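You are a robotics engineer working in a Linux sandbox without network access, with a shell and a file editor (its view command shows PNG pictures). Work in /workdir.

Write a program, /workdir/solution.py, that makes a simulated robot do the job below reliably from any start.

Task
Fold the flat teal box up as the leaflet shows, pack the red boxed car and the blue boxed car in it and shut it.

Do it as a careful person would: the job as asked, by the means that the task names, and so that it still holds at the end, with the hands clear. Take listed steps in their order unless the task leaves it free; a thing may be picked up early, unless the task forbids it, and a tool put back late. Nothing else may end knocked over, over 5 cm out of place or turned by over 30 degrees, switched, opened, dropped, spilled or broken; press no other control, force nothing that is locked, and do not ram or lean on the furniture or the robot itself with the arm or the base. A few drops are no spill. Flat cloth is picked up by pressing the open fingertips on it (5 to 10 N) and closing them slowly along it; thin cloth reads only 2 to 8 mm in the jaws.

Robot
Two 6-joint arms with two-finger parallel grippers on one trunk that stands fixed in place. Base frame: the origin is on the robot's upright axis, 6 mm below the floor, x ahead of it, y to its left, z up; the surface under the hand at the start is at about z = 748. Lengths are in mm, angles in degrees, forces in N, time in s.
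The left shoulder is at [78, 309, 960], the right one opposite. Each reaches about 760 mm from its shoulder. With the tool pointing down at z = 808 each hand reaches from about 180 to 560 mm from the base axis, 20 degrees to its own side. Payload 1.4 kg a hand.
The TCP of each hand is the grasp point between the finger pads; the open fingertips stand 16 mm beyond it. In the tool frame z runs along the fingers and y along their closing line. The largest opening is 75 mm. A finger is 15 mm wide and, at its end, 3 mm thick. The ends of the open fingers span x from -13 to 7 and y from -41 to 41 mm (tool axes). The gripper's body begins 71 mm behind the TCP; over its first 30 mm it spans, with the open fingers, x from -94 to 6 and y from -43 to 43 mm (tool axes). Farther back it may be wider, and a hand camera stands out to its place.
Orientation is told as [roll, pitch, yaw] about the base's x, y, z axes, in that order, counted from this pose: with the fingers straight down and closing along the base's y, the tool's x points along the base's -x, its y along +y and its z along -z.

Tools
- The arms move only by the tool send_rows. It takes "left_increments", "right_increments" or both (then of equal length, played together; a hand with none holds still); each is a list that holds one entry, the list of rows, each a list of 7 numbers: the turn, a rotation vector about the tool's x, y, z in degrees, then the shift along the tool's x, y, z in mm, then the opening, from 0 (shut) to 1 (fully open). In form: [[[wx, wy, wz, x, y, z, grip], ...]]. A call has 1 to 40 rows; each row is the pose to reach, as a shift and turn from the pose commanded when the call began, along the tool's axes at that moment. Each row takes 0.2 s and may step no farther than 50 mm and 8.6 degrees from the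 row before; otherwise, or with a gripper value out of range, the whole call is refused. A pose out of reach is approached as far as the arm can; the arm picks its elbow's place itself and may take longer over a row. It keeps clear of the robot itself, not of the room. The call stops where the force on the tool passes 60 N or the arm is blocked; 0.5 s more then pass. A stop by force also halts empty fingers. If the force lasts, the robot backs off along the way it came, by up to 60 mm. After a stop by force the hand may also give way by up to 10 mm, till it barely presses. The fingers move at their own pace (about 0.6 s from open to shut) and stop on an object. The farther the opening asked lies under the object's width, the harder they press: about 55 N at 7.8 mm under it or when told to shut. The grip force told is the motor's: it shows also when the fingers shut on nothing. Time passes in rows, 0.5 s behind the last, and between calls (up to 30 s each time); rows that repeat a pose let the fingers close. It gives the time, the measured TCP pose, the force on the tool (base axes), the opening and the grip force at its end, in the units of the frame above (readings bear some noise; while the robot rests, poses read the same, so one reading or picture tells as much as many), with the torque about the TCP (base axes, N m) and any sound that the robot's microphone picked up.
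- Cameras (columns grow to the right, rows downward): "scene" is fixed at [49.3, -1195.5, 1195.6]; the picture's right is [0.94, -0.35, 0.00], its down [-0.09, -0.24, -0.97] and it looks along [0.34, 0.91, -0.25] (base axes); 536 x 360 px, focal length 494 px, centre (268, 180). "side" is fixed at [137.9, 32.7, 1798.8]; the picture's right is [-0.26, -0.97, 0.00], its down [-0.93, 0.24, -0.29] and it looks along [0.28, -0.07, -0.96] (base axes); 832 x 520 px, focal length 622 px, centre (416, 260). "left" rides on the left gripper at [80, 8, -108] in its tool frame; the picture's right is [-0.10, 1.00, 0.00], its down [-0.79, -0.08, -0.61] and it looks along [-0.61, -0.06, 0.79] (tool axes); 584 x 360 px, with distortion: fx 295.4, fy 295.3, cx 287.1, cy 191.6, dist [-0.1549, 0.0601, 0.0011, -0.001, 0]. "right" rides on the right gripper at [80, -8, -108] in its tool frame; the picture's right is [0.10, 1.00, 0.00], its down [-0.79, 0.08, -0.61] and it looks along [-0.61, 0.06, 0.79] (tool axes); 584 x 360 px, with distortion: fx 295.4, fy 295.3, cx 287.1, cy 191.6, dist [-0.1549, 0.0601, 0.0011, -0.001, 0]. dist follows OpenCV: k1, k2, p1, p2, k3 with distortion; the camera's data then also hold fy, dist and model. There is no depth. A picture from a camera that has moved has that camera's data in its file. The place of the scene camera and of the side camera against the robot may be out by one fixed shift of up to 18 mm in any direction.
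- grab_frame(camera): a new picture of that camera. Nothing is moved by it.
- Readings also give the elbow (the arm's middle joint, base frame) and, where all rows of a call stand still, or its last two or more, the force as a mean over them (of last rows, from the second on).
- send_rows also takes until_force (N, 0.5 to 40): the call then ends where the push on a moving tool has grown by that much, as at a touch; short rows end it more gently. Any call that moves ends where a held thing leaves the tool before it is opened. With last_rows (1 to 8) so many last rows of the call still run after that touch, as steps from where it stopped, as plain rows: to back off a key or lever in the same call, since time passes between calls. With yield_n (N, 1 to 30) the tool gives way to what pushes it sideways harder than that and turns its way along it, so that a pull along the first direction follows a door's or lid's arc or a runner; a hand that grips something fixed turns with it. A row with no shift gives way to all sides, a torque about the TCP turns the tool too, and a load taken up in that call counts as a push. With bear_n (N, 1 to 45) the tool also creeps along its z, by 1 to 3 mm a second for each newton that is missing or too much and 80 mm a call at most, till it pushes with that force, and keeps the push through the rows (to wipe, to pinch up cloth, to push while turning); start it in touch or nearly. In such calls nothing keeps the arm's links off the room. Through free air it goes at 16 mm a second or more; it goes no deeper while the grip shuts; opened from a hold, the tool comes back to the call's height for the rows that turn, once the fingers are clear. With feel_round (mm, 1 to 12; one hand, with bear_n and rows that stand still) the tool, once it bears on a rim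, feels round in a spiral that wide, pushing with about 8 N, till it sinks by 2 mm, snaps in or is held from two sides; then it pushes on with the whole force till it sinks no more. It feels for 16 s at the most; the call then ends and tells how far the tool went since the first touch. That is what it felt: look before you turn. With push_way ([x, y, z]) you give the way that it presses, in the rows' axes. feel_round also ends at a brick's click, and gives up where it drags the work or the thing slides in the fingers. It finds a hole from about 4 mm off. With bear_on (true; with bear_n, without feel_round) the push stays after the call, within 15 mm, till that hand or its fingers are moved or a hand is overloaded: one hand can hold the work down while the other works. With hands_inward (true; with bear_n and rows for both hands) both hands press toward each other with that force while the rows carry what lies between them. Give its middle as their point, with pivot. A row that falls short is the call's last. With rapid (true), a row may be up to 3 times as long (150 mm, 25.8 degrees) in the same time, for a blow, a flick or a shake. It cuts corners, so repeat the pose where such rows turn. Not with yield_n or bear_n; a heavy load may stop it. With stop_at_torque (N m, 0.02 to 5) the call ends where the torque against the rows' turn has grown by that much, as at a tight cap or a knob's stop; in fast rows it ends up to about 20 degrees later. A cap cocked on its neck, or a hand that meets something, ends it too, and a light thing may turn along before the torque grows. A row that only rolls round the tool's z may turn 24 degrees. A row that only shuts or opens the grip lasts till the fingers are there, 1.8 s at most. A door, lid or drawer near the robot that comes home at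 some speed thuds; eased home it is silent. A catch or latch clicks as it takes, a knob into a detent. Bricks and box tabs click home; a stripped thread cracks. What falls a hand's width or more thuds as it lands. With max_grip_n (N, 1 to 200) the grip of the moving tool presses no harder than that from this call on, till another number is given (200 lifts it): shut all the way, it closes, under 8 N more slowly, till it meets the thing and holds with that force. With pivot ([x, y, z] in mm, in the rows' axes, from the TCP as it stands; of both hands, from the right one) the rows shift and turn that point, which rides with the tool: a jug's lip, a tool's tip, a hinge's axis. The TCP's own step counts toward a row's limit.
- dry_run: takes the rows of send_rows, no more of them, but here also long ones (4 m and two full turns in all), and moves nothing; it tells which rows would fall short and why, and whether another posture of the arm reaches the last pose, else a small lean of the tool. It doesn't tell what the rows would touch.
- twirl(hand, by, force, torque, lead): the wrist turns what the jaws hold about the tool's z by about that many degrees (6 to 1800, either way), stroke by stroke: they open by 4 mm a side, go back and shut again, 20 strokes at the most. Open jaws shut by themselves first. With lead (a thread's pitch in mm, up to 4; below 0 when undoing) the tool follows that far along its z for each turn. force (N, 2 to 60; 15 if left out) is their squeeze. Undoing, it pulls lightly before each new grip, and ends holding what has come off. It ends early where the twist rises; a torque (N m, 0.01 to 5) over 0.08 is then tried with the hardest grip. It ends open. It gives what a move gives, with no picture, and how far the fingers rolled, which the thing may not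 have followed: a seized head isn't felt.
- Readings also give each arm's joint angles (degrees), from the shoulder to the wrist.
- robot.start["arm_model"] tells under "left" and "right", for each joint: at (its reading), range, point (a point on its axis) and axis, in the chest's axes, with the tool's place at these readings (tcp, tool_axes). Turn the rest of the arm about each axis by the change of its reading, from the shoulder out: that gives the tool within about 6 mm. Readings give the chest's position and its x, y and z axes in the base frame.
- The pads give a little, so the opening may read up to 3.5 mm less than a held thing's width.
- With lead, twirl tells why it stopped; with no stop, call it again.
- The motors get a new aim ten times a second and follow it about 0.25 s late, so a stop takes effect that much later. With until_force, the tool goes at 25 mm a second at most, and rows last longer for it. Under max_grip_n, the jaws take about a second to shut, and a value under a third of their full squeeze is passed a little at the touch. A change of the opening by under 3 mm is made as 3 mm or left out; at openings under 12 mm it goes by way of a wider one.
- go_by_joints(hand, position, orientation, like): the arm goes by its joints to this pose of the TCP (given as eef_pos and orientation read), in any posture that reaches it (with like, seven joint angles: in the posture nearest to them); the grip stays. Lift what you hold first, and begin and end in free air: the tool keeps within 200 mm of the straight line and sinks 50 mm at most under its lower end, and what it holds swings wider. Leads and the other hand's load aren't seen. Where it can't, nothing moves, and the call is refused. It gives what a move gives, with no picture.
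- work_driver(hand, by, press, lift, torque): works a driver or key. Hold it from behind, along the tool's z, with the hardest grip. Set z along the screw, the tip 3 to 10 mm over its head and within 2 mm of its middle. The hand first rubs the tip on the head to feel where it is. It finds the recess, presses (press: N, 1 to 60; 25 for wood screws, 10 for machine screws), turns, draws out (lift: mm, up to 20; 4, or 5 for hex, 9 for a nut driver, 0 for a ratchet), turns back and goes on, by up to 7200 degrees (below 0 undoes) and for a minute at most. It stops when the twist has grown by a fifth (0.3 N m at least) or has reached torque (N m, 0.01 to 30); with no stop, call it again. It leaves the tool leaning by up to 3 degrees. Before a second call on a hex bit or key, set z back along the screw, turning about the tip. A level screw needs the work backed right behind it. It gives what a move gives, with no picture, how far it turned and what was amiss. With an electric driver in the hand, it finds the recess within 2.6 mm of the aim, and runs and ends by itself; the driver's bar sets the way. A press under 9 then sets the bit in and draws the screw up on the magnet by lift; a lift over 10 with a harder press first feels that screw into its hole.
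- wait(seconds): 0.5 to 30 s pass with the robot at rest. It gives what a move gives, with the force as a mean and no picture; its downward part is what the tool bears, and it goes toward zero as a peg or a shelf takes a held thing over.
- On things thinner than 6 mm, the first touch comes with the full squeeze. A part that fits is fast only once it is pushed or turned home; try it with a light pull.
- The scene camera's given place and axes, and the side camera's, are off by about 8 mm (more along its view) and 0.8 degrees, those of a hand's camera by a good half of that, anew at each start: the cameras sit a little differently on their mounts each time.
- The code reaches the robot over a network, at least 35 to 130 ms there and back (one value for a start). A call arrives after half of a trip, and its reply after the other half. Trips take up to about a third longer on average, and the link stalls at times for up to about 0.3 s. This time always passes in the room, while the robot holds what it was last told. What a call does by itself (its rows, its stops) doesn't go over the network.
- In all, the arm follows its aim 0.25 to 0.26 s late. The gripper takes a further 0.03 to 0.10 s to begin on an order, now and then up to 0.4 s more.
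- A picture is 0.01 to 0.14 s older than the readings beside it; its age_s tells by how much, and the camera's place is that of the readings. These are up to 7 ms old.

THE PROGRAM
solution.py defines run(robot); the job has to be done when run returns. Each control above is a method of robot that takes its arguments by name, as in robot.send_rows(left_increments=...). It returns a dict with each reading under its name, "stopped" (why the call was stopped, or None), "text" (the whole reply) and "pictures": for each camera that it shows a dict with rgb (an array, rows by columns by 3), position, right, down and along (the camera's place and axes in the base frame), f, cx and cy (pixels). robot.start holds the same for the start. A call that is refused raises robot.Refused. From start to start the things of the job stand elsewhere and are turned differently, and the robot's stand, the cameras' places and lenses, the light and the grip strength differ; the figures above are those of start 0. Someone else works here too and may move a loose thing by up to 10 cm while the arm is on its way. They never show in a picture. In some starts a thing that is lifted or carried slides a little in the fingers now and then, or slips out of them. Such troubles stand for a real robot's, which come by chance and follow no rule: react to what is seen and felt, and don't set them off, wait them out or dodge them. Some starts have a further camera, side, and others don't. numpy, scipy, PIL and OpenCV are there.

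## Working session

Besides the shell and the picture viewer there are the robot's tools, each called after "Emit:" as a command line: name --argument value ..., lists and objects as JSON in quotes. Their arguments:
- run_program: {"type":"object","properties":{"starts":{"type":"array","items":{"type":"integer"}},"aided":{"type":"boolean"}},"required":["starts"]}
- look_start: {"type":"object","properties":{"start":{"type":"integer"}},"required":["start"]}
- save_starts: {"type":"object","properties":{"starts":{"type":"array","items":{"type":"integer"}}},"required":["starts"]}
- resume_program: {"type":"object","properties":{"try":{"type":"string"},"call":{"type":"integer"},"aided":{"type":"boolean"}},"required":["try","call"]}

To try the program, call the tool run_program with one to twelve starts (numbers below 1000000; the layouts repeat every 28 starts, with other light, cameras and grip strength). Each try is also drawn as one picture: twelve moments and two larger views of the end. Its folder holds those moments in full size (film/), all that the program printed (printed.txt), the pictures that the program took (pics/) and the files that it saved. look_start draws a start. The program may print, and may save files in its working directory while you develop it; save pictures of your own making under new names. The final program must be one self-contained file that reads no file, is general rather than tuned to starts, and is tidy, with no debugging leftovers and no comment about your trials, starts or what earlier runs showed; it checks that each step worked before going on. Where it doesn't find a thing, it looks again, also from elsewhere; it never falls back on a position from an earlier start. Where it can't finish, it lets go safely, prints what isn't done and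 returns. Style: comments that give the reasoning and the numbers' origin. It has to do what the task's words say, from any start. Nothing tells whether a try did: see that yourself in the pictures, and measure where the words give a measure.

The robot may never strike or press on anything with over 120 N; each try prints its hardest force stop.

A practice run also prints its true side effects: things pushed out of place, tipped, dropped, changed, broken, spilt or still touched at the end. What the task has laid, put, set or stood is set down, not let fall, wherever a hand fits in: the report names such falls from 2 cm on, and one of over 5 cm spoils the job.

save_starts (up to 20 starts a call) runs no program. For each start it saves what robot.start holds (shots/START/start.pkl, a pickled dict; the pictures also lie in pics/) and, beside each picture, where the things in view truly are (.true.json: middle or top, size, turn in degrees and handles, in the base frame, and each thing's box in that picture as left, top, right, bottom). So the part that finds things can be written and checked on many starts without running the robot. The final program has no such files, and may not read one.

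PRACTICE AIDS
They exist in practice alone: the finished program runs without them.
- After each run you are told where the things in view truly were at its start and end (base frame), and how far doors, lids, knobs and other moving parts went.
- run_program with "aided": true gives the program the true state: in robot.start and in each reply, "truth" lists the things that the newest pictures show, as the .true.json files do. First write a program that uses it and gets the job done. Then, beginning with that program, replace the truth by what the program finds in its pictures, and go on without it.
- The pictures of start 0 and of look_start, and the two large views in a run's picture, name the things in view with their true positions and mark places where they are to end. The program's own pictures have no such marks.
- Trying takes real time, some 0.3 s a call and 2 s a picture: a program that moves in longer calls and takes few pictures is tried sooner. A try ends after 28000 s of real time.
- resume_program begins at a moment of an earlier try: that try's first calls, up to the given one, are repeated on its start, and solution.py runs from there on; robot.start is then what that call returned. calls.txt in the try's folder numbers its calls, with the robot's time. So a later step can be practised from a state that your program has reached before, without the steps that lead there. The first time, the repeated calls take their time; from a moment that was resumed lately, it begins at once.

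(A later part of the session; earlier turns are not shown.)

```bash
cd /workdir; cat runs/054_start6/dev.txt | cut -c1-150; for s in 0 14; do echo; head -22 runs/054_start$s/dev.txt | cut -c1-120; done; echo; tail -22 runs/054_start15/dev.txt | head -12
```

```text
19 26s misfits [2.1 1.1 1.2 1.3 0.8 1.1 1.1 0.6]
19 26s anchor [16.9 -4.3 -2.7] -0.7
19 26s car red [400.  176.5 734.3] 115 score 0.76 err [ 1.7  2.1 -1.3]
19 26s car blue [ 308.5 -318.   734.3] 90 score 0.34 err [ -8.2  -4.3 -20.3]
19 26s SAVED 1
21 37s car red [398.  173.  734.3] 115 score 0.90 err [-0.3 -1.4 -1.3]
23 44s gripped red [115.   0.   0.] [395.9 178.6 742.8] 32.9 <438 -33 737 7 0> 
26 50s set red [ 0.7 -1.3  3.7] [486.7 213.7 742. ] 32.9  
31 57s car blue [ 446.5 -413.   734.3] 78 score 0.40 err [129.8 -99.3 -32.8]
33 60s car blue [ 446.5 -413.   734.3] 78 score 0.40 err [129.8 -99.3 -32.8]
35 62s car blue [ 316.5 -315.   734.3] 112 score 0.73 err [-0.2 -1.3  2.2]
38 68s car blue [ 315.  -318.5  734.3] 110 score 0.74 err [-1.7 -4.8 -0.3]
40 73s gripped blue [110.   0.   0.] [ 313.3 -312.4  743.2] 33.1  
43 82s set blue [1.9 0.3 4.8] [ 251.9 -257.7  743.1] 33.1  
49 92s look r 0.96/255 [-0.4  1.2 -0.2  0.1]
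55 103s look r 0.95/259 [-1.7  2.   0.6 -0.3]
55 103s dragged [350.  -5.   0.] <360 -6 737 6 0> 
58 110s look l 0.92/234 [-2.  -1.2  0.4 -0.5]
64 119s look l 0.92/236 [-1.4 -1.5  0.9 -0.2]
64 119s dragged [334.   0.   0.] <330 -2 737 4 0> 
67 126s look r 0.96/247 [-1.1  0.7  0.5  0.1]
73 134s look r 0.95/251 [-1.7  2.   0.8 -0.1]
73 134s dragged [334.   0.   0.] <328 -2 737 4 0> 
74 137s SAVED 2
76 142s look l 1.00/170 [-3.3 -0.4  0.8 -0.6]
79 153s shut [  3.  -56.8   0.6] 62.5 <328 -3 737 4 0> 
80 157s top 60 61 [  7.9 -51.5  -3.7] 53.1  RS58
81 161s open [  1.6 -49.7  53.3] 70.9 <327 -1 737 3 0> RS26
83 163s look l 0.97/167 [-3.1  0.2  1.  -0. ] RS?22/26~2.1
86 175s shut [  2.4 -54.1  -0.3] 61.7 <327 -2 737 3 0> 
87 178s top 92 49 [  5.2 -48.5  -4.2] 36.7  RS102
88 183s open [  0.7 -48.2  52. ] 56.9 <327 0 737 3 0> RS52
90 184s look l 0.99/137 [-3.7 -0.4  0.8 -0.3] RS?49/52~1.6
93 192s shut [  0.6 -43.2  -1. ] 58.9 <327 -1 737 3 0> RS54
94 194s top 102 48 [  3.6 -37.   -2.5] 34.9  RS111
95 196s over 32 [  3.8 -36.6  -3. ] 29.5  RS124
96 200s open [  1.1 -35.9  51.5] 56.3 <326 10 737 2 0> RS64
98 202s look l 0.99/122 [-2.1 -0.1  0.4 -0.8] RS?62/64~1.3
102 211s look r 1.00/182 [-1.2  1.3  0.2 -0.1]
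105 222s shut [ 3.3 55.7 -0.9] 62.5 <326 11 737 2 0> 
106 226s top 60 61 [ 2.9 52.1 -3.5] 50.4 <327 8 737 2 0> LS54
107 230s open [ 2.4 54.1 52.7] 67.7 <326 6 737 2 0> LS26
109 232s look r 0.99/164 [-0.9  1.2  0.3  0.2] LS?25/26~1.9
112 242s shut [ 1.  52.8 -1.2] 61.2 <326 7 737 2 0> 
113 245s top 98 46 [-1.8 47.7 -5.9] 32.9  LS106
114 247s over 23 [-0.6 46.9 -6. ] 17.6  LS127
115 251s open [ 1.9 46.9 51.3] 58.9 <327 6 737 2 0> LS65
117 253s look r 0.98/119 [-1.7  1.4  0.4  0.3] LS?65/65~1.1
121 259s look l 0.99/301 [-0.6 -0.  -1.1  0.4]
124 262s look r 1.00/120 [-1.3  1.5 -0.2  0. ]
128 275s peak [-3.2 49.3 18.5] 0.0  LBE-30 LFE-30 LS148
129 276s peak [-3.1 47.6 15.2] 0.0  LBE-55 LFE-55 LS154
131 284s free  LBE-34 LFE-34 LS86
133 286s look l 1.00/290 [ 0.8  1.5 -0.7  0.5] LS?85/86~0.6 LFE?-36/-34~3.0 LBE?-33/-34~1.3
134 287s SAVED 3
136 291s look r 1.00/296 [-2.   3.   0.1  0.2] LFE?-35/-34~1.6
139 294s look l 0.97/110 [-1.5  0.  -0.  -0.1]
144 306s ear [-40.3 -63.6  34.2] [-41.  -71.2  33.6] 0.0  RFE148 RS60
147 315s free  RFE77
149 316s look r 0.96/267 [-1.4  2.5  0.5  0.3] RFE?77/77~0.8
152 322s look r 0.98/164 [-1.4 -0.8 -0.2 -0.3]
155 324s look r 0.84/163 [-1.2 -1.7  0.  -0.3]
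158 330s pinched [ 36.4 -83.9  15.6] 2.2  
159 335s carried [ 35.2 -79.4  14.7] 2.2 <385 31 737 -48 1> RS58
162 341s look l 0.90/171 [-3.2  0.8 -1.4 -0.4]
165 349s ear [-44.   34.2  27. ] [-37.4  40.8  29.9] 0.0 <386 30 737 -48 0> LFE145 LS90 RS80
166 352s free  LFE75 LS87
168 354s look l 0.96/160 [-1.6 -0.4 -0.7  0.1] LFE?75/75~0.7
171 357s look l 0.95/215 [-2.7  2.3 -0.8  0.6]
173 361s tipped [ 42.2 -72.5  34.1] 2.2 <389 29 763 -48 15> BW3 LID12
174 364s under [-139.2   24.6   16.6] 0.0  
175 366s down [ 35.8 -71.5  18.6] 2.2 <389 31 749 -50 7> FW13 IW6 LID2 RS85 RW2 WT7
177 372s upright [-95.5  23.2  73.2] 0.0 <390 31 739 -50 1> BW1 FW61 LFE82 LID0 LS79 RFE89 RS92
179 376s over [-27.2  26.2  52.8] 0.0 <390 31 738 -50 1> FW90 IW13 LFE98 LS85 WT70
181 380s opened [-24.6  28.1  46.4] 56.2 <390 31 737 -49 0> FW78 IW10 LFE89 LS89 WT92
182 381s 82 25 [-30.7  28.2  37.4] 40.0  FW83 IW18
183 382s 82 42 [-32.2  26.8  34.8] 36.9  IW25
184 384s NOTE ['stopped in row 3 (left hand): the held thing left the tool; the commanded pose is now the measured one']
185 386s NOTE ['stopped in row 4 (left hand): the held thing left the tool; the commanded pose is now the measured one']
186 388s NOTE ['stopped in row 4 (left hand): the held thing left the tool; the commanded pose is now the measured one']
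187 389s 82 61 [-40.4  27.2  20.5] 29.3 <391 29 737 -49 0> FW88 IW46 WT98
188 390s 80 78 [-46.   27.2  17.7] 21.4 <390 30 737 -49 0> IW57
189 391s 72 98 [-48.9  27.2  17.5] 18.2  IW67 WT93
190 393s shut [-47.3  27.5  17.3] 18.2  
191 394s pinched [-48.4  26.8  17.4] 17.6  IW70 WT91
191 394s TROUBLE the inner wall does not lie against the front wall  

19 25s misfits [1.1 1.2 1.1 0.8 0.9 1.1 1.4 0.8]
19 25s anchor [-11.5  -4.9  -0.2] -0.9
19 25s car red [380.  175.  746.8] 92 score 0.62 err [0.8 1.3 0.4]
19 25s car blue [ 476.5 -238.   746.8] 48 score 0.57 err [ 1.6 -1.2 -0.6]
19 25s SAVED 1
21 38s car red [378.  175.  746.8] 92 score 0.84 err [-1.2  1.3  0.4]
23 43s gripped red [92.  0.  0.] [378.4 180.6 754.4] 35.0 <366 -64 747 28 0> 
26 50s set red [ 0.8 -2.4  3.9] [486.9 212.6 754.7] 35.0  
32 59s look r 0.99/216 [-0.2  1.3 -0.2 -0.1]
38 69s look r 0.98/206 [ 0.1  1.8 -1.   0.3]
38 69s dragged [334.   0.  -0.] <355 -27 748 22 0> 
41 76s look l 0.91/220 [ 0.9  0.8 -0.9  0.4]
47 86s look l 0.90/189 [ 1.2  0.3 -0.5 -0.6]
47 86s dragged [334.   0.   0.] <348 -12 748 21 0> 
50 93s look r 0.98/248 [ 0.3  1.5 -0.9 -0.6]
56 102s look r 1.00/211 [ 0.5  1.  -0.4 -0.8]
56 102s dragged [334.   0.   0.] <349 -12 748 21 0> 
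59 105s look r 0.98/247 [-0.5  2.4 -1.2 -0.6]
65 115s look r 0.99/211 [-0.5  1.1 -0.9  0.4]
65 115s dragged [334.   0.  -0.] <349 -11 748 20 0> 
68 117s look r 0.98/249 [-0.3  2.1 -0.9  0.3]
74 127s look r 1.00/211 [-0.2  1.7 -0.7  0.3]

19 26s misfits [1.9 1.4 1.5 1.  1.2 0.9 1.4 1.2]
19 26s anchor [-8.7  0.5  1.7] -0.2
19 26s car red [497.  325.5 742.7] 60 score 0.50 err [ 2.6  2.1 -1.8]
19 26s car blue [301.5 -27.  742.7] 142 score 0.59 err [-0.8 -1.1  1.7]
19 26s SAVED 1
21 39s car red [492.5 324.  742.7] 62 score 0.87 err [-1.9  0.6  0.7]
23 44s gripped red [242.   0.  -0.] [487.7 319.1 750.3] 37.0 <494 -13 741 -76 0> 
26 50s set red [1.4 1.  4.9] [487.5 215.9 751.7] 37.0  
31 58s car blue [300.  -27.5 742.7] 142 score 0.77 err [-2.3 -1.6  1.7]
33 64s gripped blue [142.   0.   0.] [294.9 -22.2 751.5] 37.2  
36 73s set blue [2.  2.7 3.6] [ 252.2 -255.3  750.3] 37.2  
42 83s look r 0.91/222 [-2.5  0.   1.1  0. ]
48 95s look r 0.88/204 [-3.4 -1.3  1.5  0.2]
48 95s dragged [376.  -3. -36.] <413 -11 741 -54 0> 
51 98s look r 0.91/189 [-0.8 -0.4  0.9 -0.1]
57 109s look r 0.89/222 [-2.8 -0.8  2.2  0.1]
57 109s dragged [334.   0. -14.] <360 -2 741 -48 0> 
60 116s look l 0.98/196 [-0.9 -3.6  1.2 -0. ]
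66 128s look l 1.00/213 [ 0.2 -1.8  1.1 -0.2]
66 128s dragged [334.   0.  -8.] <357 3 741 -46 0> 
69 134s look r 0.90/184 [-1.9 -0.7  1.  -0.3]
75 146s look r 0.96/224 [-2.9  0.   2.2  0.3]

58 112s SAVED 2
60 116s look l 0.98/177 [ 0.9  0.3  0.7 -0.3]
63 128s shut [  0.8 -55.6  -4.7] 62.9 <346 3 743 2 0> 
64 132s top 60 61 [ -4.3 -52.5  -5.2] 48.1  
65 137s open [ -0.5 -51.1  53.7] 64.6 <346 4 743 2 0> 
67 138s look l 0.98/177 [ 0.2  0.4  0.3 -0.3] RS?2/0~2.1
70 150s shut [ -0.  -56.2  -3.7] 62.8 <346 3 743 2 0> 
71 153s top 63 60 [ -5.2 -52.   -5. ] 47.8  
72 158s open [ -0.5 -50.9  53.2] 66.0 <346 5 743 2 0> 
74 160s look l 0.98/177 [-0.1 -0.2  0.4 -0.4] RS?3/0~2.1
77 171s shut [ -0.7 -55.9  -3.5] 62.8 <346 4 743 2 0> 
78 175s top 63 60 [ -5.8 -51.   -5. ] 46.6  
```

```bash
cd /workdir && ls && wc -l src/*.py && cat src/a_geom.py src/b_arm.py
```

```text
__pycache__
avg.npy
avg.py
box.py
build.py
cal1.py
cal2.py
cal3.py
cal4.py
core.py
devh.py
dry.py
dry2.py
ed.py
final.py
geo.py
lay.py
ld.py
lg.py
lg2.py
lib0.py
m2.py
mont.py
pics
plan1.py
rect.py
runs
s2.py
s3.py
shots
solution.py
src
srch.py
st2.py
st3.py
st4.py
st5.py
st6.py
start0
steps.py
t1.py
t10.py
t11.py
t12.py
t2.py
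t3.py
t4.py
t5.py
t6.py
t7.py
t8.py
t9.py
tab.py
tips.py
v
vis0.py
vt.py
w_all.py
  101 src/a_geom.py
  289 src/b_arm.py
  143 src/c_model.py
  177 src/d_view.py
   76 src/e_calib.py
   66 src/f_cars.py
  141 src/g_bench.py
  189 src/h_move.py
  223 src/i_fold.py
  158 src/j_lid.py
 1563 total
"""Fold a flat roll-end mailer box, pack two boxed toy cars in it and shut it.

Units are mm, degrees, N and s.  The box frame has its origin on the table
under the middle of the box's floor, u toward the lid, v to the left, z up.

The arms are soft and their readings are degrees off, so the program
  * calibrates both arms against the flat blank with the hand cameras,
  * follows the box and the angle of each crease with a model of its panels,
  * pushes by adding to each command the joint deflection that the push needs.
"""
import re
from collections import namedtuple

import cv2
import numpy as np
from scipy.ndimage import map_coordinates
from scipy.optimize import least_squares
from scipy.spatial.transform import Rotation


class Trouble(Exception):
    """A step did not come out as it should."""


class Moved(Trouble):
    """A thing is no longer where it was last seen."""


class Slipped(Trouble):
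    """A carried thing has left the fingers."""


# ---------------------------------------------------------------- geometry

U, V, Z = np.eye(3)
NOTHING = np.zeros(3)


def vec(*x):
    return np.array(x, float)


def norm(v):
    return float(np.linalg.norm(v))


def sin(a):
    return np.sin(np.radians(a))


def cos(a):
    return np.cos(np.radians(a))


def atan(y, x):
    return np.degrees(np.arctan2(y, x))


def wrap(a, period=360):
    return (a + period / 2) % period - period / 2


def heading(a):
    """Level unit vector at the angle a from the first axis."""
    return vec(cos(a), sin(a), 0)


def turn(rotvec):
    return cv2.Rodrigues(np.radians(np.asarray(rotvec, float)))[0]


def rotvec(R):
    return Rotation.from_matrix(R).as_rotvec(degrees=True)


def sweep(a, b, step):
    """Values after a up to b, no farther apart than step."""
    return np.linspace(a, b, int(abs(b - a) / step) + 2)[1:]


def tool(camera, lean=0, toward=0):
    """Tool axes: fingers down, the camera's side at the heading `camera`,
    the wrist leaning by `lean` to the heading `toward`."""
    x = heading(camera)
    return turn(np.cross(Z, heading(toward)) * lean) @ np.array([x, np.cross(-Z, x), -Z]).T


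class Frame(namedtuple('Frame', 'origin yaw')):
    """A level frame on the table."""

    @property
    def axes(self):
        return turn(Z * self.yaw)

    def to_base(self, p):
        return self.origin + np.asarray(p, float) @ self.axes.T

    def from_base(self, p):
        return (p - self.origin) @ self.axes


# -------------------------------------------------------------------- arms

Pose = namedtuple('Pose', 'p R opening wrench')
OPEN = 75.0
TIP = 16.0                                  # fingertips beyond the TCP
STIFFNESS = vec(80, 80, 80, 10, 10, 10)     # N m/rad: deflection against force read
MID_POSTURE = vec(25, 40, 95, 45, 90, 0)
# Spread of an arm's errors: joint zeros (degrees), joint scales (degrees per
# radian), sag (degrees per N m), and the camera's mount (mm, degrees).
ERROR_SPREAD = vec(1.5, 1.5, 1.5, 4, 2, 4, .5, 1, .5, .5, .5, .2,
                   .001, .08, .1, .4, .6, .1, 4, 4, 4, .4, .4, .4)


class Arm:
    """Kinematics, calibration and commanded state of one arm."""

    JOINTS = [0, 1, 3, 4, 5, 6]             # the third reading is a fixed joint

    def __init__(self, link, name):
        self.link, self.name = link, name
        self.sign = 1 if name == 'left' else -1
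        start = link.reply
        model, chest = start['arm_model'][name], vec(*start['chest position'])
        self.zero, self.range, points, axes = (
            np.array(model[k], float)[self.JOINTS] for k in ('at', 'range', 'point', 'axis'))
        self.points = points + chest
        self.axes = axes / np.linalg.norm(axes, axis=1, keepdims=True)
        self.tcp = vec(*model['tcp']) + chest
        self.tool_axes = Rotation.from_matrix(np.array(model['tool_axes']).T).as_matrix()
        self.mid_load = self.own_weight(MID_POSTURE)
        self.errors = np.zeros(len(ERROR_SPREAD))
        self.frame = Frame(NOTHING, 0.0)    # the box frame as this arm sees it
        self.q = self.zero
        self.read(start)
        self.bias = np.zeros(6)
        self.rebase(min(OPEN, self.width))

    # Kinematics

    def chain(self, q):
        """TCP, tool axes, and a point and the axis of each joint."""
        R, t, points, axes = np.eye(3), NOTHING, [], []
        for point, axis, angle in zip(self.points, self.axes, q - self.zero):
            points.append(R @ point + t)
            axes.append(R @ axis)
            R = R @ turn(axis * angle)
            t = points[-1] - R @ point
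        return R @ self.tcp + t, R @ self.tool_axes, np.array(points), np.array(axes)

    def jacobian(self, q):
        p, _, points, axes = self.chain(q)
        return np.vstack([np.cross(axes, p - points).T, axes.T])

    def inverse(self, p, R, q=None):
        """Joint angles for a tool pose, and how far they miss it."""
        if q is None:
            swing = atan(*(p - self.points[0])[1::-1])
            roll = self.sign * wrap(atan(R[1, 0], R[0, 0]) - swing - 180)
            q = vec(-self.sign * swing, 35, 90, 50, 90, roll)
        scale = vec(1, 1, 1, 200, 200, 200)  # a radian counts as 200 mm
        for _ in range(60):
            p_now, R_now = self.chain(q)[:2]
            miss = scale * np.r_[p - p_now, np.radians(rotvec(R @ R_now.T))]
            if norm(miss) < 0.03:
                break
            J = scale[:, None] * self.jacobian(q)
            step = np.degrees(np.linalg.solve(J.T @ J + 25 * np.eye(6), J.T @ miss))
            q = q + step * min(1, 20 / abs(step).max())
        return q, norm(miss)

    def margin(self, q):
        return np.minimum(q - self.range[:, 0], self.range[:, 1] - q).min()

    # Calibration: true joint angles = readings + zero, scale and sag errors

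    def own_weight(self, q):
        """Joint torques from rough link masses; only their trend matters."""
        p, R, at, axes = self.chain(q)
        centres = np.array([(at[1] + at[2]) / 2, (at[2] + at[3]) / 2, (at[3] + at[4]) / 2,
                            at[4], p + R @ vec(-40, 0, -85)])
        kg = vec(1, 1, .4, .4, .8)
        moments = [kg[max(j - 1, 0):] @ (centres[max(j - 1, 0):] - at[j]) for j in range(6)]
        return np.sum(axes * np.cross(moments, -9.81e-3 * Z), axis=1)

    def error_terms(self, q):
        return np.array([np.ones(6), np.radians(q - MID_POSTURE), self.own_weight(q) - self.mid_load])

    def offset(self, q):
        return (self.errors[:18].reshape(3, 6) * self.error_terms(q)).sum(0)

    def pose(self):
        """Where the tool truly is."""
        return self.chain(self.q + self.offset(self.q))[:2]

    def mount(self, errors=None):
        """The camera's place and axes in the tool frame."""
        errors = self.errors if errors is None else errors
        axes = turn(Z * (90 + 5.59 * self.sign)) @ turn(U * -37.76)
        return vec(80, 8 * self.sign, -108) + errors[18:21], axes @ turn(errors[21:])

    def joints_for(self, pose, q=None):
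        """Readings at which the tool truly has this pose, and the command
        that also makes it push with the pose's wrench."""
        true, miss = self.inverse(pose.p, pose.R, None if q is None else q + self.offset(q))
        q = true - self.offset(true - self.offset(true))
        command = q + self.bias + np.degrees(self.jacobian(q).T @ pose.wrench / 1000 / STIFFNESS)
        if miss > 1 or self.margin(command) < 1:
            raise Trouble(f'the {self.name} hand cannot reach {pose.p.round()}')
        return q, command

    # State

    def read(self, reply):
        self.reading = vec(*reply[self.name + '_eef_pos']), vec(*reply[self.name + '_orientation'])
        R = Rotation.from_euler('xyz', self.reading[1], degrees=True).as_matrix() @ tool(180)
        # The pose is told more finely than the joint angles are.
        self.q = self.inverse(self.reading[0], R, vec(*reply[self.name + '_joint angles'])[self.JOINTS])[0]
        self.width = reply[self.name + '_grip_width']

    def rebase(self, opening):
        """The robot now commands the measured pose."""
        self.sent = self.q
        self.aim = Pose(*self.pose(), opening, np.zeros(6))

    def recalibrate(self, errors):
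        self.errors = errors
        q = self.sent - self.bias
        self.aim = Pose(*self.chain(q + self.offset(q))[:2], self.aim.opening, np.zeros(6))

    def trim(self):
        """In free air, take part of the gap between command and reading into
        later commands; the rest is joint friction, which changes sides."""
        self.bias = self.bias + 0.4 * (self.sent - self.q - self.bias)

    # Poses and moves in the box frame

    @staticmethod
    def fingertip(R, gap, side):
        """From the TCP to the point between the fingertips, or to the tip of
        the finger that lies toward `side`."""
        return R @ vec(0, 0 if side is None else np.sign(R[:, 1] @ side) * (gap / 2 + 1), TIP)

    def at(self, point, R, gap=0, side=None, force=NOTHING, opening=None):
        """Pose with a fingertip at `point` that pushes with `force`.  The jaws
        are `gap` apart; a smaller `opening` makes them squeeze."""
        axes = self.frame.axes
        lever, force = axes @ self.fingertip(R, gap, side), axes @ force
        return Pose(self.frame.to_base(point) - lever, axes @ R,
                    gap if opening is None else opening, np.r_[force, np.cross(lever, force)])

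    def tip(self, side=None):
        p, R = self.pose()
        return self.frame.from_base(p) + self.fingertip(self.frame.axes.T @ R, self.width, side)

    def go(self, *poses, **how):
        self.link.move({self: poses}, **how)

    def travel(self, pose, rest=1):
        self.link.travel({self: pose}, rest)

    def jaws(self, opening, grip=200, rest=0):
        self.go(self.aim._replace(opening=opening), grip=grip, rest=rest)

    def settle(self, point, R, force, limit, gap=0, side=None):
        """While the tip lags behind the point, push harder toward it, up to
        `limit` N.  Returns the force that it took."""
        for _ in range(3):
            lag = point - self.tip(side)
            if norm(lag) < 2:
                break
            force = force + lag * min(0.25, 2.5 / norm(lag))
            force *= min(1, limit / norm(force))
            self.go(self.at(point, R, gap, side, force), rest=1)
        return force

    def can_reach(self, pose):
        """With room to spare in the joints, and the camera clear of the robot's
        own shelf, which ends at x = 168."""
        try:
            return self.margin(self.joints_for(pose)[1]) > 5 and (pose.p + pose.R @ vec(103, 0, -108))[0] > 188
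        except Trouble:
            return False


class Link:
    """Turns poses into rows, and keeps track of what the robot was told."""

    def __init__(self, robot):
        self.robot, self.reply = robot, robot.start
        self.arms = Arm(self, 'left'), Arm(self, 'right')

    def call(self, control, **arguments):
        try:
            self.reply = getattr(self.robot, control)(**arguments)
        except self.robot.Refused as refusal:
            raise Trouble(f'{control} was refused: {refusal}') from None
        for arm in self.arms:
            arm.read(self.reply)

    def wait(self, seconds):
        self.call('wait', seconds=seconds)

    def picture(self, arm):
        return self.robot.grab_frame(camera=arm.name)['pictures'][arm.name]

    def move(self, ways, step=30, swing=7, rest=0, **how):
        """Straight lines through the poses of each arm, in step with each
        other.  A row spans `step` mm, `swing` degrees and 2.5 N at most."""
        paths = {arm: [arm.aim] for arm in ways}
        for k in range(max(map(len, ways.values()))):
            legs = {arm: (paths[arm][-1], way[min(k, len(way) - 1)]) for arm, way in ways.items()}
            rows = max(max(norm(b.p - a.p) / step, norm(rotvec(a.R.T @ b.R)) / swing,
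                           norm((b.wrench - a.wrench)[:3]) / 2.5, 1) for a, b in legs.values())
            for arm, (a, b) in legs.items():
                paths[arm] += [Pose(a.p + t * (b.p - a.p), a.R @ turn(t * rotvec(a.R.T @ b.R)),
                                    a.opening + t * (b.opening - a.opening),
                                    a.wrench + t * (b.wrench - a.wrench))
                               for t in np.linspace(0, 1, int(np.ceil(rows - 1e-6)) + 1)[1:]]
        commands = {}
        for arm, path in paths.items():
            q, commands[arm] = arm.q, []
            for pose in path[1:]:
                q, command = arm.joints_for(pose, q)
                commands[arm].append((command, pose.opening))
        self.play(commands, rest, **how)
        for arm, path in paths.items():
            arm.aim = path[-1]

    def travel(self, goals, rest=1, **how):
        """A long move through free air.  It is straight in the joints, so the
        wrist never has to roll through its stop."""
        ends = {arm: arm.joints_for(pose)[1] for arm, pose in goals.items()}
        rows = max(self.rows_needed(arm, end) for arm, end in ends.items())
        self.play({arm: [(q, goals[arm].opening) for q in np.linspace(arm.sent, end, rows + 1)[1:]]
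                   for arm, end in ends.items()}, rest, **how)
        for arm, pose in goals.items():
            arm.aim = pose

    @staticmethod
    def rows_needed(arm, end):
        rates = [arm.jacobian(q) @ (end - arm.sent) for q in np.linspace(arm.sent, end, 5)]
        return 1 + int(max(max(norm(np.radians(r[:3])) / 30, norm(r[3:]) / 7) for r in rates))

    def play(self, commands, rest=0, grip=None, loaded=False):
        """Send joint commands as rows, 40 to a call."""
        todo = {arm: rows + rows[-1:] * rest for arm, rows in commands.items()}
        options = {} if grip is None else {'max_grip_n': grip}
        while any(todo.values()):
            self.call('send_rows', **options, **{
                arm.name + '_increments': [self.increments(arm, rows[:40])] for arm, rows in todo.items()})
            DEV.log(self, todo)  #dev
            stopped, text = self.reply['stopped'], self.reply['text']
            if 'commanded pose is now the measured' in text:
                row = re.search(r'row (\d+)', stopped)
                for arm, rows in todo.items():
                    todo[arm] = rows[min(int(row[1]) if row else 1, len(rows)) - 1:]
                    arm.rebase(todo[arm][0][1])
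                if 'held thing left' not in stopped:
                    raise Trouble(stopped)
                if loaded:
                    raise Slipped(stopped)
                # Card that folds away between the jaws ends the call too: go on.
                gap = max(self.rows_needed(arm, rows[0][0]) for arm, rows in todo.items()) * 2
                todo = {arm: [(q, rows[0][1]) for q in np.linspace(arm.sent, rows[0][0], gap + 1)[1:]] + rows[1:]
                        for arm, rows in todo.items()}
                continue
            for arm, rows in todo.items():
                arm.sent, todo[arm] = rows[:40][-1][0], rows[40:]
            if 'hand out of reach' in text:
                for arm in todo:
                    self.resync(arm)
                raise Trouble(re.search(r'\w+ hand out of reach.*', text)[0])

    @staticmethod
    def increments(arm, rows):
        p0, R0 = arm.chain(arm.sent)[:2]
        poses = [(arm.chain(q), np.clip(opening / OPEN, 0, 1)) for q, opening in rows]
        return [np.r_[rotvec(R0.T @ R), R0.T @ (p - p0), grip].tolist() for (p, R, _, _), grip in poses]

    def resync(self, arm):
        """Rows are relative, so one that falls short leaves the commanded pose
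        unknown.  An absolute move to where the hand is makes it known again."""
        q = arm.q
        self.call('go_by_joints', hand=arm.name, position=arm.reading[0].tolist(),
                  orientation=arm.reading[1].tolist(), like=list(self.reply[arm.name + '_joint angles']))
        arm.rebase(arm.aim.opening)
        arm.sent = q
```

```bash
cd /workdir && cat src/c_model.py src/g_bench.py
```

```text
# --------------------------------------------------------- model of the box

CARD = 3.0


class Panel:
    """A convex piece of card, hinged on its parent along a line that lies
    `hinge` mm from the origin toward `out`.  Positive angles fold it up."""

    def __init__(self, parent, out, hinge, outline):
        self.parent, self.out, self.hinge = parent, out, hinge
        self.pivot, self.axis = out * hinge + Z * CARD / 2, np.cross(out, Z)
        self.corners = np.c_[outline, np.zeros(len(outline))]
        self.length = (self.corners @ out).max() - hinge
        self.sides = np.roll(self.corners, -1, axis=0) - self.corners
        normals = np.cross(self.sides, Z) / np.linalg.norm(self.sides, axis=1, keepdims=True)
        normals *= np.sign(normals[0] @ (self.corners[0] - self.corners.mean(0)))
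        self.normals = np.vstack([normals, Z, -Z])
        self.limits = np.r_[np.sum(normals * self.corners, axis=1), CARD, 0]

    def covers(self, points):
        return np.all(points @ self.normals[:-2].T <= self.limits[:-2], axis=-1)


def cut_pattern():
    """The blank, as measured in rectified close-ups."""
    def both(*half):
        return list(half) + [(u, -v) for u, v in half[::-1]]

    panels = {
        'floor': Panel(None, U, 0, both((69, 76.5), (-69, 76.5))),
        'front wall': Panel('floor', -U, 69, both((-69, 77.3), (-111.9, 77.3))),
        'wall top': Panel('front wall', -U, 111.9, both((-111.9, 74), (-118.8, 74))),
        'inner wall': Panel('wall top', -U, 118.8, both((-118.8, 74), (-160.3, 71.5))),
        'back wall': Panel('floor', U, 69, both((69, 76.5), (112.1, 76.5))),
        'lid': Panel('back wall', U, 112.1, both((112.1, 72.3), (240.5, 72.3))),
        'flap': Panel('lid', U, 240.5, both((240.5, 67), (276.3, 55))),
    }
    for side, s in (('left', 1), ('right', -1)):
        wall = side + ' wall'
        for name, parent, out, hinge, outline in (
                (' wall', 'floor', s * V, 76.5, [(-66.5, 76.5), (66.5, 76.5), (66.5, 120), (-66.5, 120)]),
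                (' front ear', wall, -U, 65.6, [(-65.6, 80), (-65.6, 118.2), (-102, 118.2), (-121, 108), (-121, 80)]),
                (' back ear', wall, U, 65.6, [(65.6, 80), (65.6, 118), (98, 118), (116.3, 108), (116.3, 80)]),
                (' tab', 'inner wall', -U, 160.3, [(-160.3, 59.5), (-163.2, 59.5), (-163.2, 25.5), (-160.3, 25.5)]),
                (' slot', 'floor', U, 0, [(-64.6, 24), (-59.6, 24), (-59.6, 60.3), (-64.6, 60.3)]),
                (' wing', 'lid', s * V, 71.8, [(120, 71.8), (234, 71.8), (222, 106.8), (157, 106.8),
                                               (145, 100.5), (135, 94), (126, 85.5), (121.5, 79)])):
            panels[side + name] = Panel(parent, out, hinge, np.array(outline) * (1, s))
        panels[side + ' slot'].limits[-2] += 0.05       # a slot is drawn as a patch on the floor
    return panels


def lineage(name):
    return [name] + lineage(PANELS[name].parent) if name else []


def teal_faces(name):
    """Both faces and the creases are teal; cut edges show the brown flutes."""
    panel = PANELS[name]
    beside = panel.corners + panel.sides / 2 + panel.normals[:-2]
    creases = np.any([other.covers(beside) for other in PANELS.values()], axis=0)
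    return np.r_[creases, True, True] & ('slot' not in name)


def edge_samples(pitch=4):
    """Panel number, place and direction of points along every edge."""
    samples = [(k, corner + side * t + Z * z, side / norm(side))
               for k, panel in enumerate(PANELS.values())
               for corner, side in zip(panel.corners, panel.sides)
               for t in np.linspace(0, 1, int(norm(side) / pitch) + 2)[1:-1]
               for z in (0, CARD)]
    return map(np.array, zip(*samples))


PANELS = cut_pattern()
NAMES = list(PANELS)
TEAL_FACES = [teal_faces(name) for name in NAMES]
TURNS_WITH = np.array([[hinge in lineage(name) for hinge in NAMES] for name in NAMES])
EDGE_PANEL, EDGE_POINT, EDGE_WAY = edge_samples()
# Points on the backs of the shut fingers, from their tips, in the tool's axes.
SHUT_FINGERS = np.array([(x, s * np.interp(z, (0, 16, 36, 56), (2.2, 5, 11, 19)), -z)
                         for z in range(0, 60, 2) for s in (-1, 1)
                         for x in np.linspace(-np.interp(z, (0, 51, 68), (5, 55, 94)), 5.5, 8)])


class Shape:
    """The panels in the box frame, at given crease angles."""

    def __init__(self, angles):
        self.places = {None: (np.eye(3), NOTHING)}
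        for name, panel in PANELS.items():
            R, t = self.places[panel.parent]
            folded = R @ turn(panel.axis * angles.get(name, 0))
            self.places[name] = folded, t + (R - folded) @ panel.pivot
        self.R, self.t = (np.array([self.places[name][k] for name in NAMES]) for k in (0, 1))

    def spot(self, name, reach, along, z):
        """The point of a panel `reach` from its crease and `along` that crease,
        z above its outer face; and the way in which folding moves it."""
        panel, (R, t) = PANELS[name], self.places[name]
        return R @ (panel.out * (panel.hinge + reach) + abs(panel.axis) * along + Z * z) + t, R[:, 2]

    def touch(self, name, reach, along, R):
        """Like spot, for the tips of shut fingers that just touch the outer face."""
        panel, (point, normal) = PANELS[name], self.spot(name, reach, along, 0)
        fingers = SHUT_FINGERS @ R.T @ self.places[name][0]
        over = panel.covers(fingers + panel.out * (panel.hinge + reach) + abs(panel.axis) * along)
        return point - normal * fingers[over, 2].max(), normal

    def cast(self, eye, points):
        """For the rays from the eye through the points: whether they first
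        meet teal, and where they meet card (1 is at the point)."""
        teal, depth = np.zeros(len(points), bool), np.full(len(points), np.inf)
        for panel, faces, R, t in zip(PANELS.values(), TEAL_FACES, self.R, self.t):
            normals = panel.normals @ R.T
            rate = normals @ (points - eye).T + 1e-9
            cross = (panel.limits - normals @ (eye - t))[:, None] / rate
            entries = np.where(rate < 0, cross, 0)
            entry = entries.max(0)
            hit = (entry < np.where(rate > 0, cross, np.inf).min(0)) & (entry < depth)
            teal[hit], depth[hit] = faces[entries[:, hit].argmax(0)], entry[hit]
        return teal, depth

    def edges(self, eye, width, wanted):
        """The wanted edge samples that the eye sees between teal and something
        else, both at least `width` radians wide: their numbers, places and
        directions, and the way from the teal side to the other."""
        points = np.einsum('nij,nj->ni', self.R[EDGE_PANEL], EDGE_POINT) + self.t[EDGE_PANEL]
        index = np.flatnonzero(wanted(points))
        points, ways = points[index], np.einsum('nij,nj->ni', self.R[EDGE_PANEL[index]], EDGE_WAY[index])
        distance = np.linalg.norm(points - eye, axis=1)
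        across = np.cross(ways, points - eye)
        across /= np.linalg.norm(across, axis=1, keepdims=True)
        offsets = np.array([-width * distance, -0.2 + 0 * distance, 0.2 + 0 * distance, width * distance])
        teal, depth = (a.reshape(4, -1) for a in
                       self.cast(eye, (points + offsets[..., None] * across).reshape(-1, 3)))
        keep = ((teal[0] == teal[1]) & (teal[1] != teal[2]) & (teal[2] == teal[3])
                & (depth[1:3].min(0) > 1 - 2 / distance))
        across[teal[2]] *= -1
        return index[keep], points[keep], ways[keep], across[keep]

# ------------------------------------------------- keeping track of the work

# Views of the left hand, mirrored for the right: x and y looked at, the
# camera's heading, lean and its heading, distance.  The first is for parking.
SURVEY = ((430, 225, 160, 15, 160, 380), (430, 50, 135, 15, 135, 390),
          (430, 30, 85, 12, 110, 360), (420, 0, 185, 18, 125, 340))
CAR_VIEWS = ((470, 200, 175, 12, 170, 310), (320, 190, 100, 5, 60, 330), (340, 290, 150, -8, 150, 340))


def expect(condition, complaint):
    if not condition:
        raise Trouble(complaint)


class Bench:
    """What is known of the box and the cars, and the looks that keep it true."""

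    def __init__(self, robot):
        self.link = Link(robot)
        self.arms = self.left, self.right = self.link.arms
        self.frame = Frame(vec(390, 0, 740), 0.0)       # the first search starts here
        self.angles = dict.fromkeys(NAMES, 0.0)
        self.unsure = {}                                # creases worked since last seen: their range
        self.place = None                               # where the box should be: x, y, yaw
        self.cars = {}

    def other(self, arm):
        return self.right if arm is self.left else self.left

    def on_table(self, x, y, yaw=0):
        return Frame(vec(x, y, self.frame.origin[2]), yaw)

    def viewpoint(self, arm, x, y, camera, lean, toward, distance):
        R = tool(arm.sign * camera, lean, arm.sign * toward)
        # This line of sight runs through the part of the picture that the hand leaves free.
        eye = self.on_table(x, arm.sign * y).origin - R @ vec(-.38, 0, .925) * distance
        return Pose(eye - R @ vec(80, 0, -108), R, OPEN, np.zeros(6))

    def view_from(self, arm, viewpoint):
        arm.travel(self.viewpoint(arm, *viewpoint))
        arm.trim()
        return View(arm, self.link.picture(arm))

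    def park(self, *arms):
        self.link.travel({arm: self.viewpoint(arm, *SURVEY[0]) for arm in arms}, rest=0, grip=200)

    def survey(self):
        """Find the flat blank and the cars, and calibrate the arms on the blank."""
        self.park(*self.arms)
        views, sights = [], []
        for arm in self.arms:
            views += [self.view_from(arm, viewpoint) for viewpoint in SURVEY]
            self.park(arm)
        for view in views:
            frames = [view.search(self.on_table(390, 0, yaw), {}, 200, 30, 12) for yaw in range(-120, 181, 60)]
            fit = view.fit(max(frames, key=lambda f: f[0])[1], {}, UNCALIBRATED,
                           reaches=(24, 16, 12, 8, 5, 2.5, 2.5))
            DEV.look(self, view, fit, 'survey')  #dev
            if fit.share > 0.8 and fit.found > 100:
                sights.append((view, fit))
        expect(all(sum(view.arm is arm for view, _ in sights) >= 3 for arm in self.arms), 'the blank is not in sight')
        self.frame, misfits = calibrate(self.arms, [sights])
        DEV.say('misfits', np.round(misfits, 1))  #dev
        expect(max(misfits) < 4, 'the blank moved while it was looked at')
        for view in views:
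            view.locate()
        self.cars = {colour: find_car(views, colour, self.on_table(400, 180 * arm.sign).origin, 280)
                     for colour, arm in zip(('red', 'blue'), self.arms)}
        DEV.anchor(self)  #dev

    # The box

    def fit_box(self, view, frame):
        angles = dict(self.angles)
        play = {name: 3 if abs(angle) > 5 or name in self.unsure else 0.7 for name, angle in angles.items()}
        fit = view.fit(frame, angles, play=play, skip=self.unsure)
        for name in filter(self.unsure.get, NAMES):
            angles[name] = fit.angles[name] = view.scan(fit, name, *self.unsure[name])
        if self.unsure:
            fit = view.fit(self.on_table(*fit.frame.origin[:2], fit.frame.yaw), angles, play=play,
                           reaches=(5, 3.5, 2.5, 2.5))
        return fit

    def look(self, arm):
        """Bring the box's place and its creases up to date from this hand's camera."""
        def merit(fit):
            return fit.found * fit.share

        view = View(arm, self.link.picture(arm))
        fit = max((self.fit_box(view, frame) for frame in
                   (self.frame, view.search(self.frame, self.angles, 32, 8, 4)[1])), key=merit)
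        if fit.share < 0.7:
            wide = view.search(self.frame, self.angles, 126, 42, 7)[1]
            fit = max(fit, self.fit_box(view, view.search(wide, self.angles, 20, 8, 4)[1]), key=merit)
        DEV.look(self, view, fit, 'look')  #dev
        expect(fit.share > 0.55 and fit.found > 30, 'the box does not look as it should')
        arm.frame, self.frame = fit.frame, self.on_table(*fit.frame.origin[:2], fit.frame.yaw)
        for name, doubt in zip(NAMES, np.sqrt(np.diag(fit.covariance))[6:]):
            if doubt < 2.6 and (self.unsure.pop(name, None) or self.angles[name]):
                self.angles[name] = fit.angles[name]

    def worked(self, name, peak):
        """Card that was bent to `peak` springs back to a good half of it."""
        self.angles[name] = max(self.angles[name], 0.58 * (peak - 14))
        self.unsure[name] = (-40 if 'ear' in name else 0, min(peak, 120))

    def is_at(self, place, slack=1):
        return (norm(self.frame.origin[:2] - place[:2]) < 12 * slack
                and abs(wrap(self.frame.yaw - place[2])) < 4 * slack)

    def hover(self, arm, point, R, gap=OPEN):
        """Go to a point above the work, look, and set the jaws."""
        arm.frame = self.frame
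        self.link.travel({arm: arm.at(point, R, OPEN)}, rest=2, grip=200)
        arm.trim()
        self.look(arm)
        if self.place and not self.is_at(self.place, 3):
            raise Moved('the box has left its place')
        arm.go(arm.at(point, R, OPEN), arm.at(point, R, gap))

    # The cars

    def arm_for(self, colour):
        return self.left if colour == 'red' else self.right

    def seek_car(self, colour):
        """Look for a car from more and more places, on its own side first."""
        for arm in sorted(self.arms, key=lambda arm: arm is not self.arm_for(colour)):
            views = []
            for viewpoint in CAR_VIEWS + SURVEY[1:3]:
                views.append(self.view_from(arm, viewpoint))
                self.cars[colour] = find_car(views, colour, self.on_table(400, 180 * arm.sign).origin, 280)
                DEV.car(self, views, colour)  #dev
                if self.cars[colour].score > 0.48:
                    break
            self.park(arm)
            if self.cars[colour].score > 0.4:
                return
        raise Trouble(f'the {colour} car is not in sight')
```

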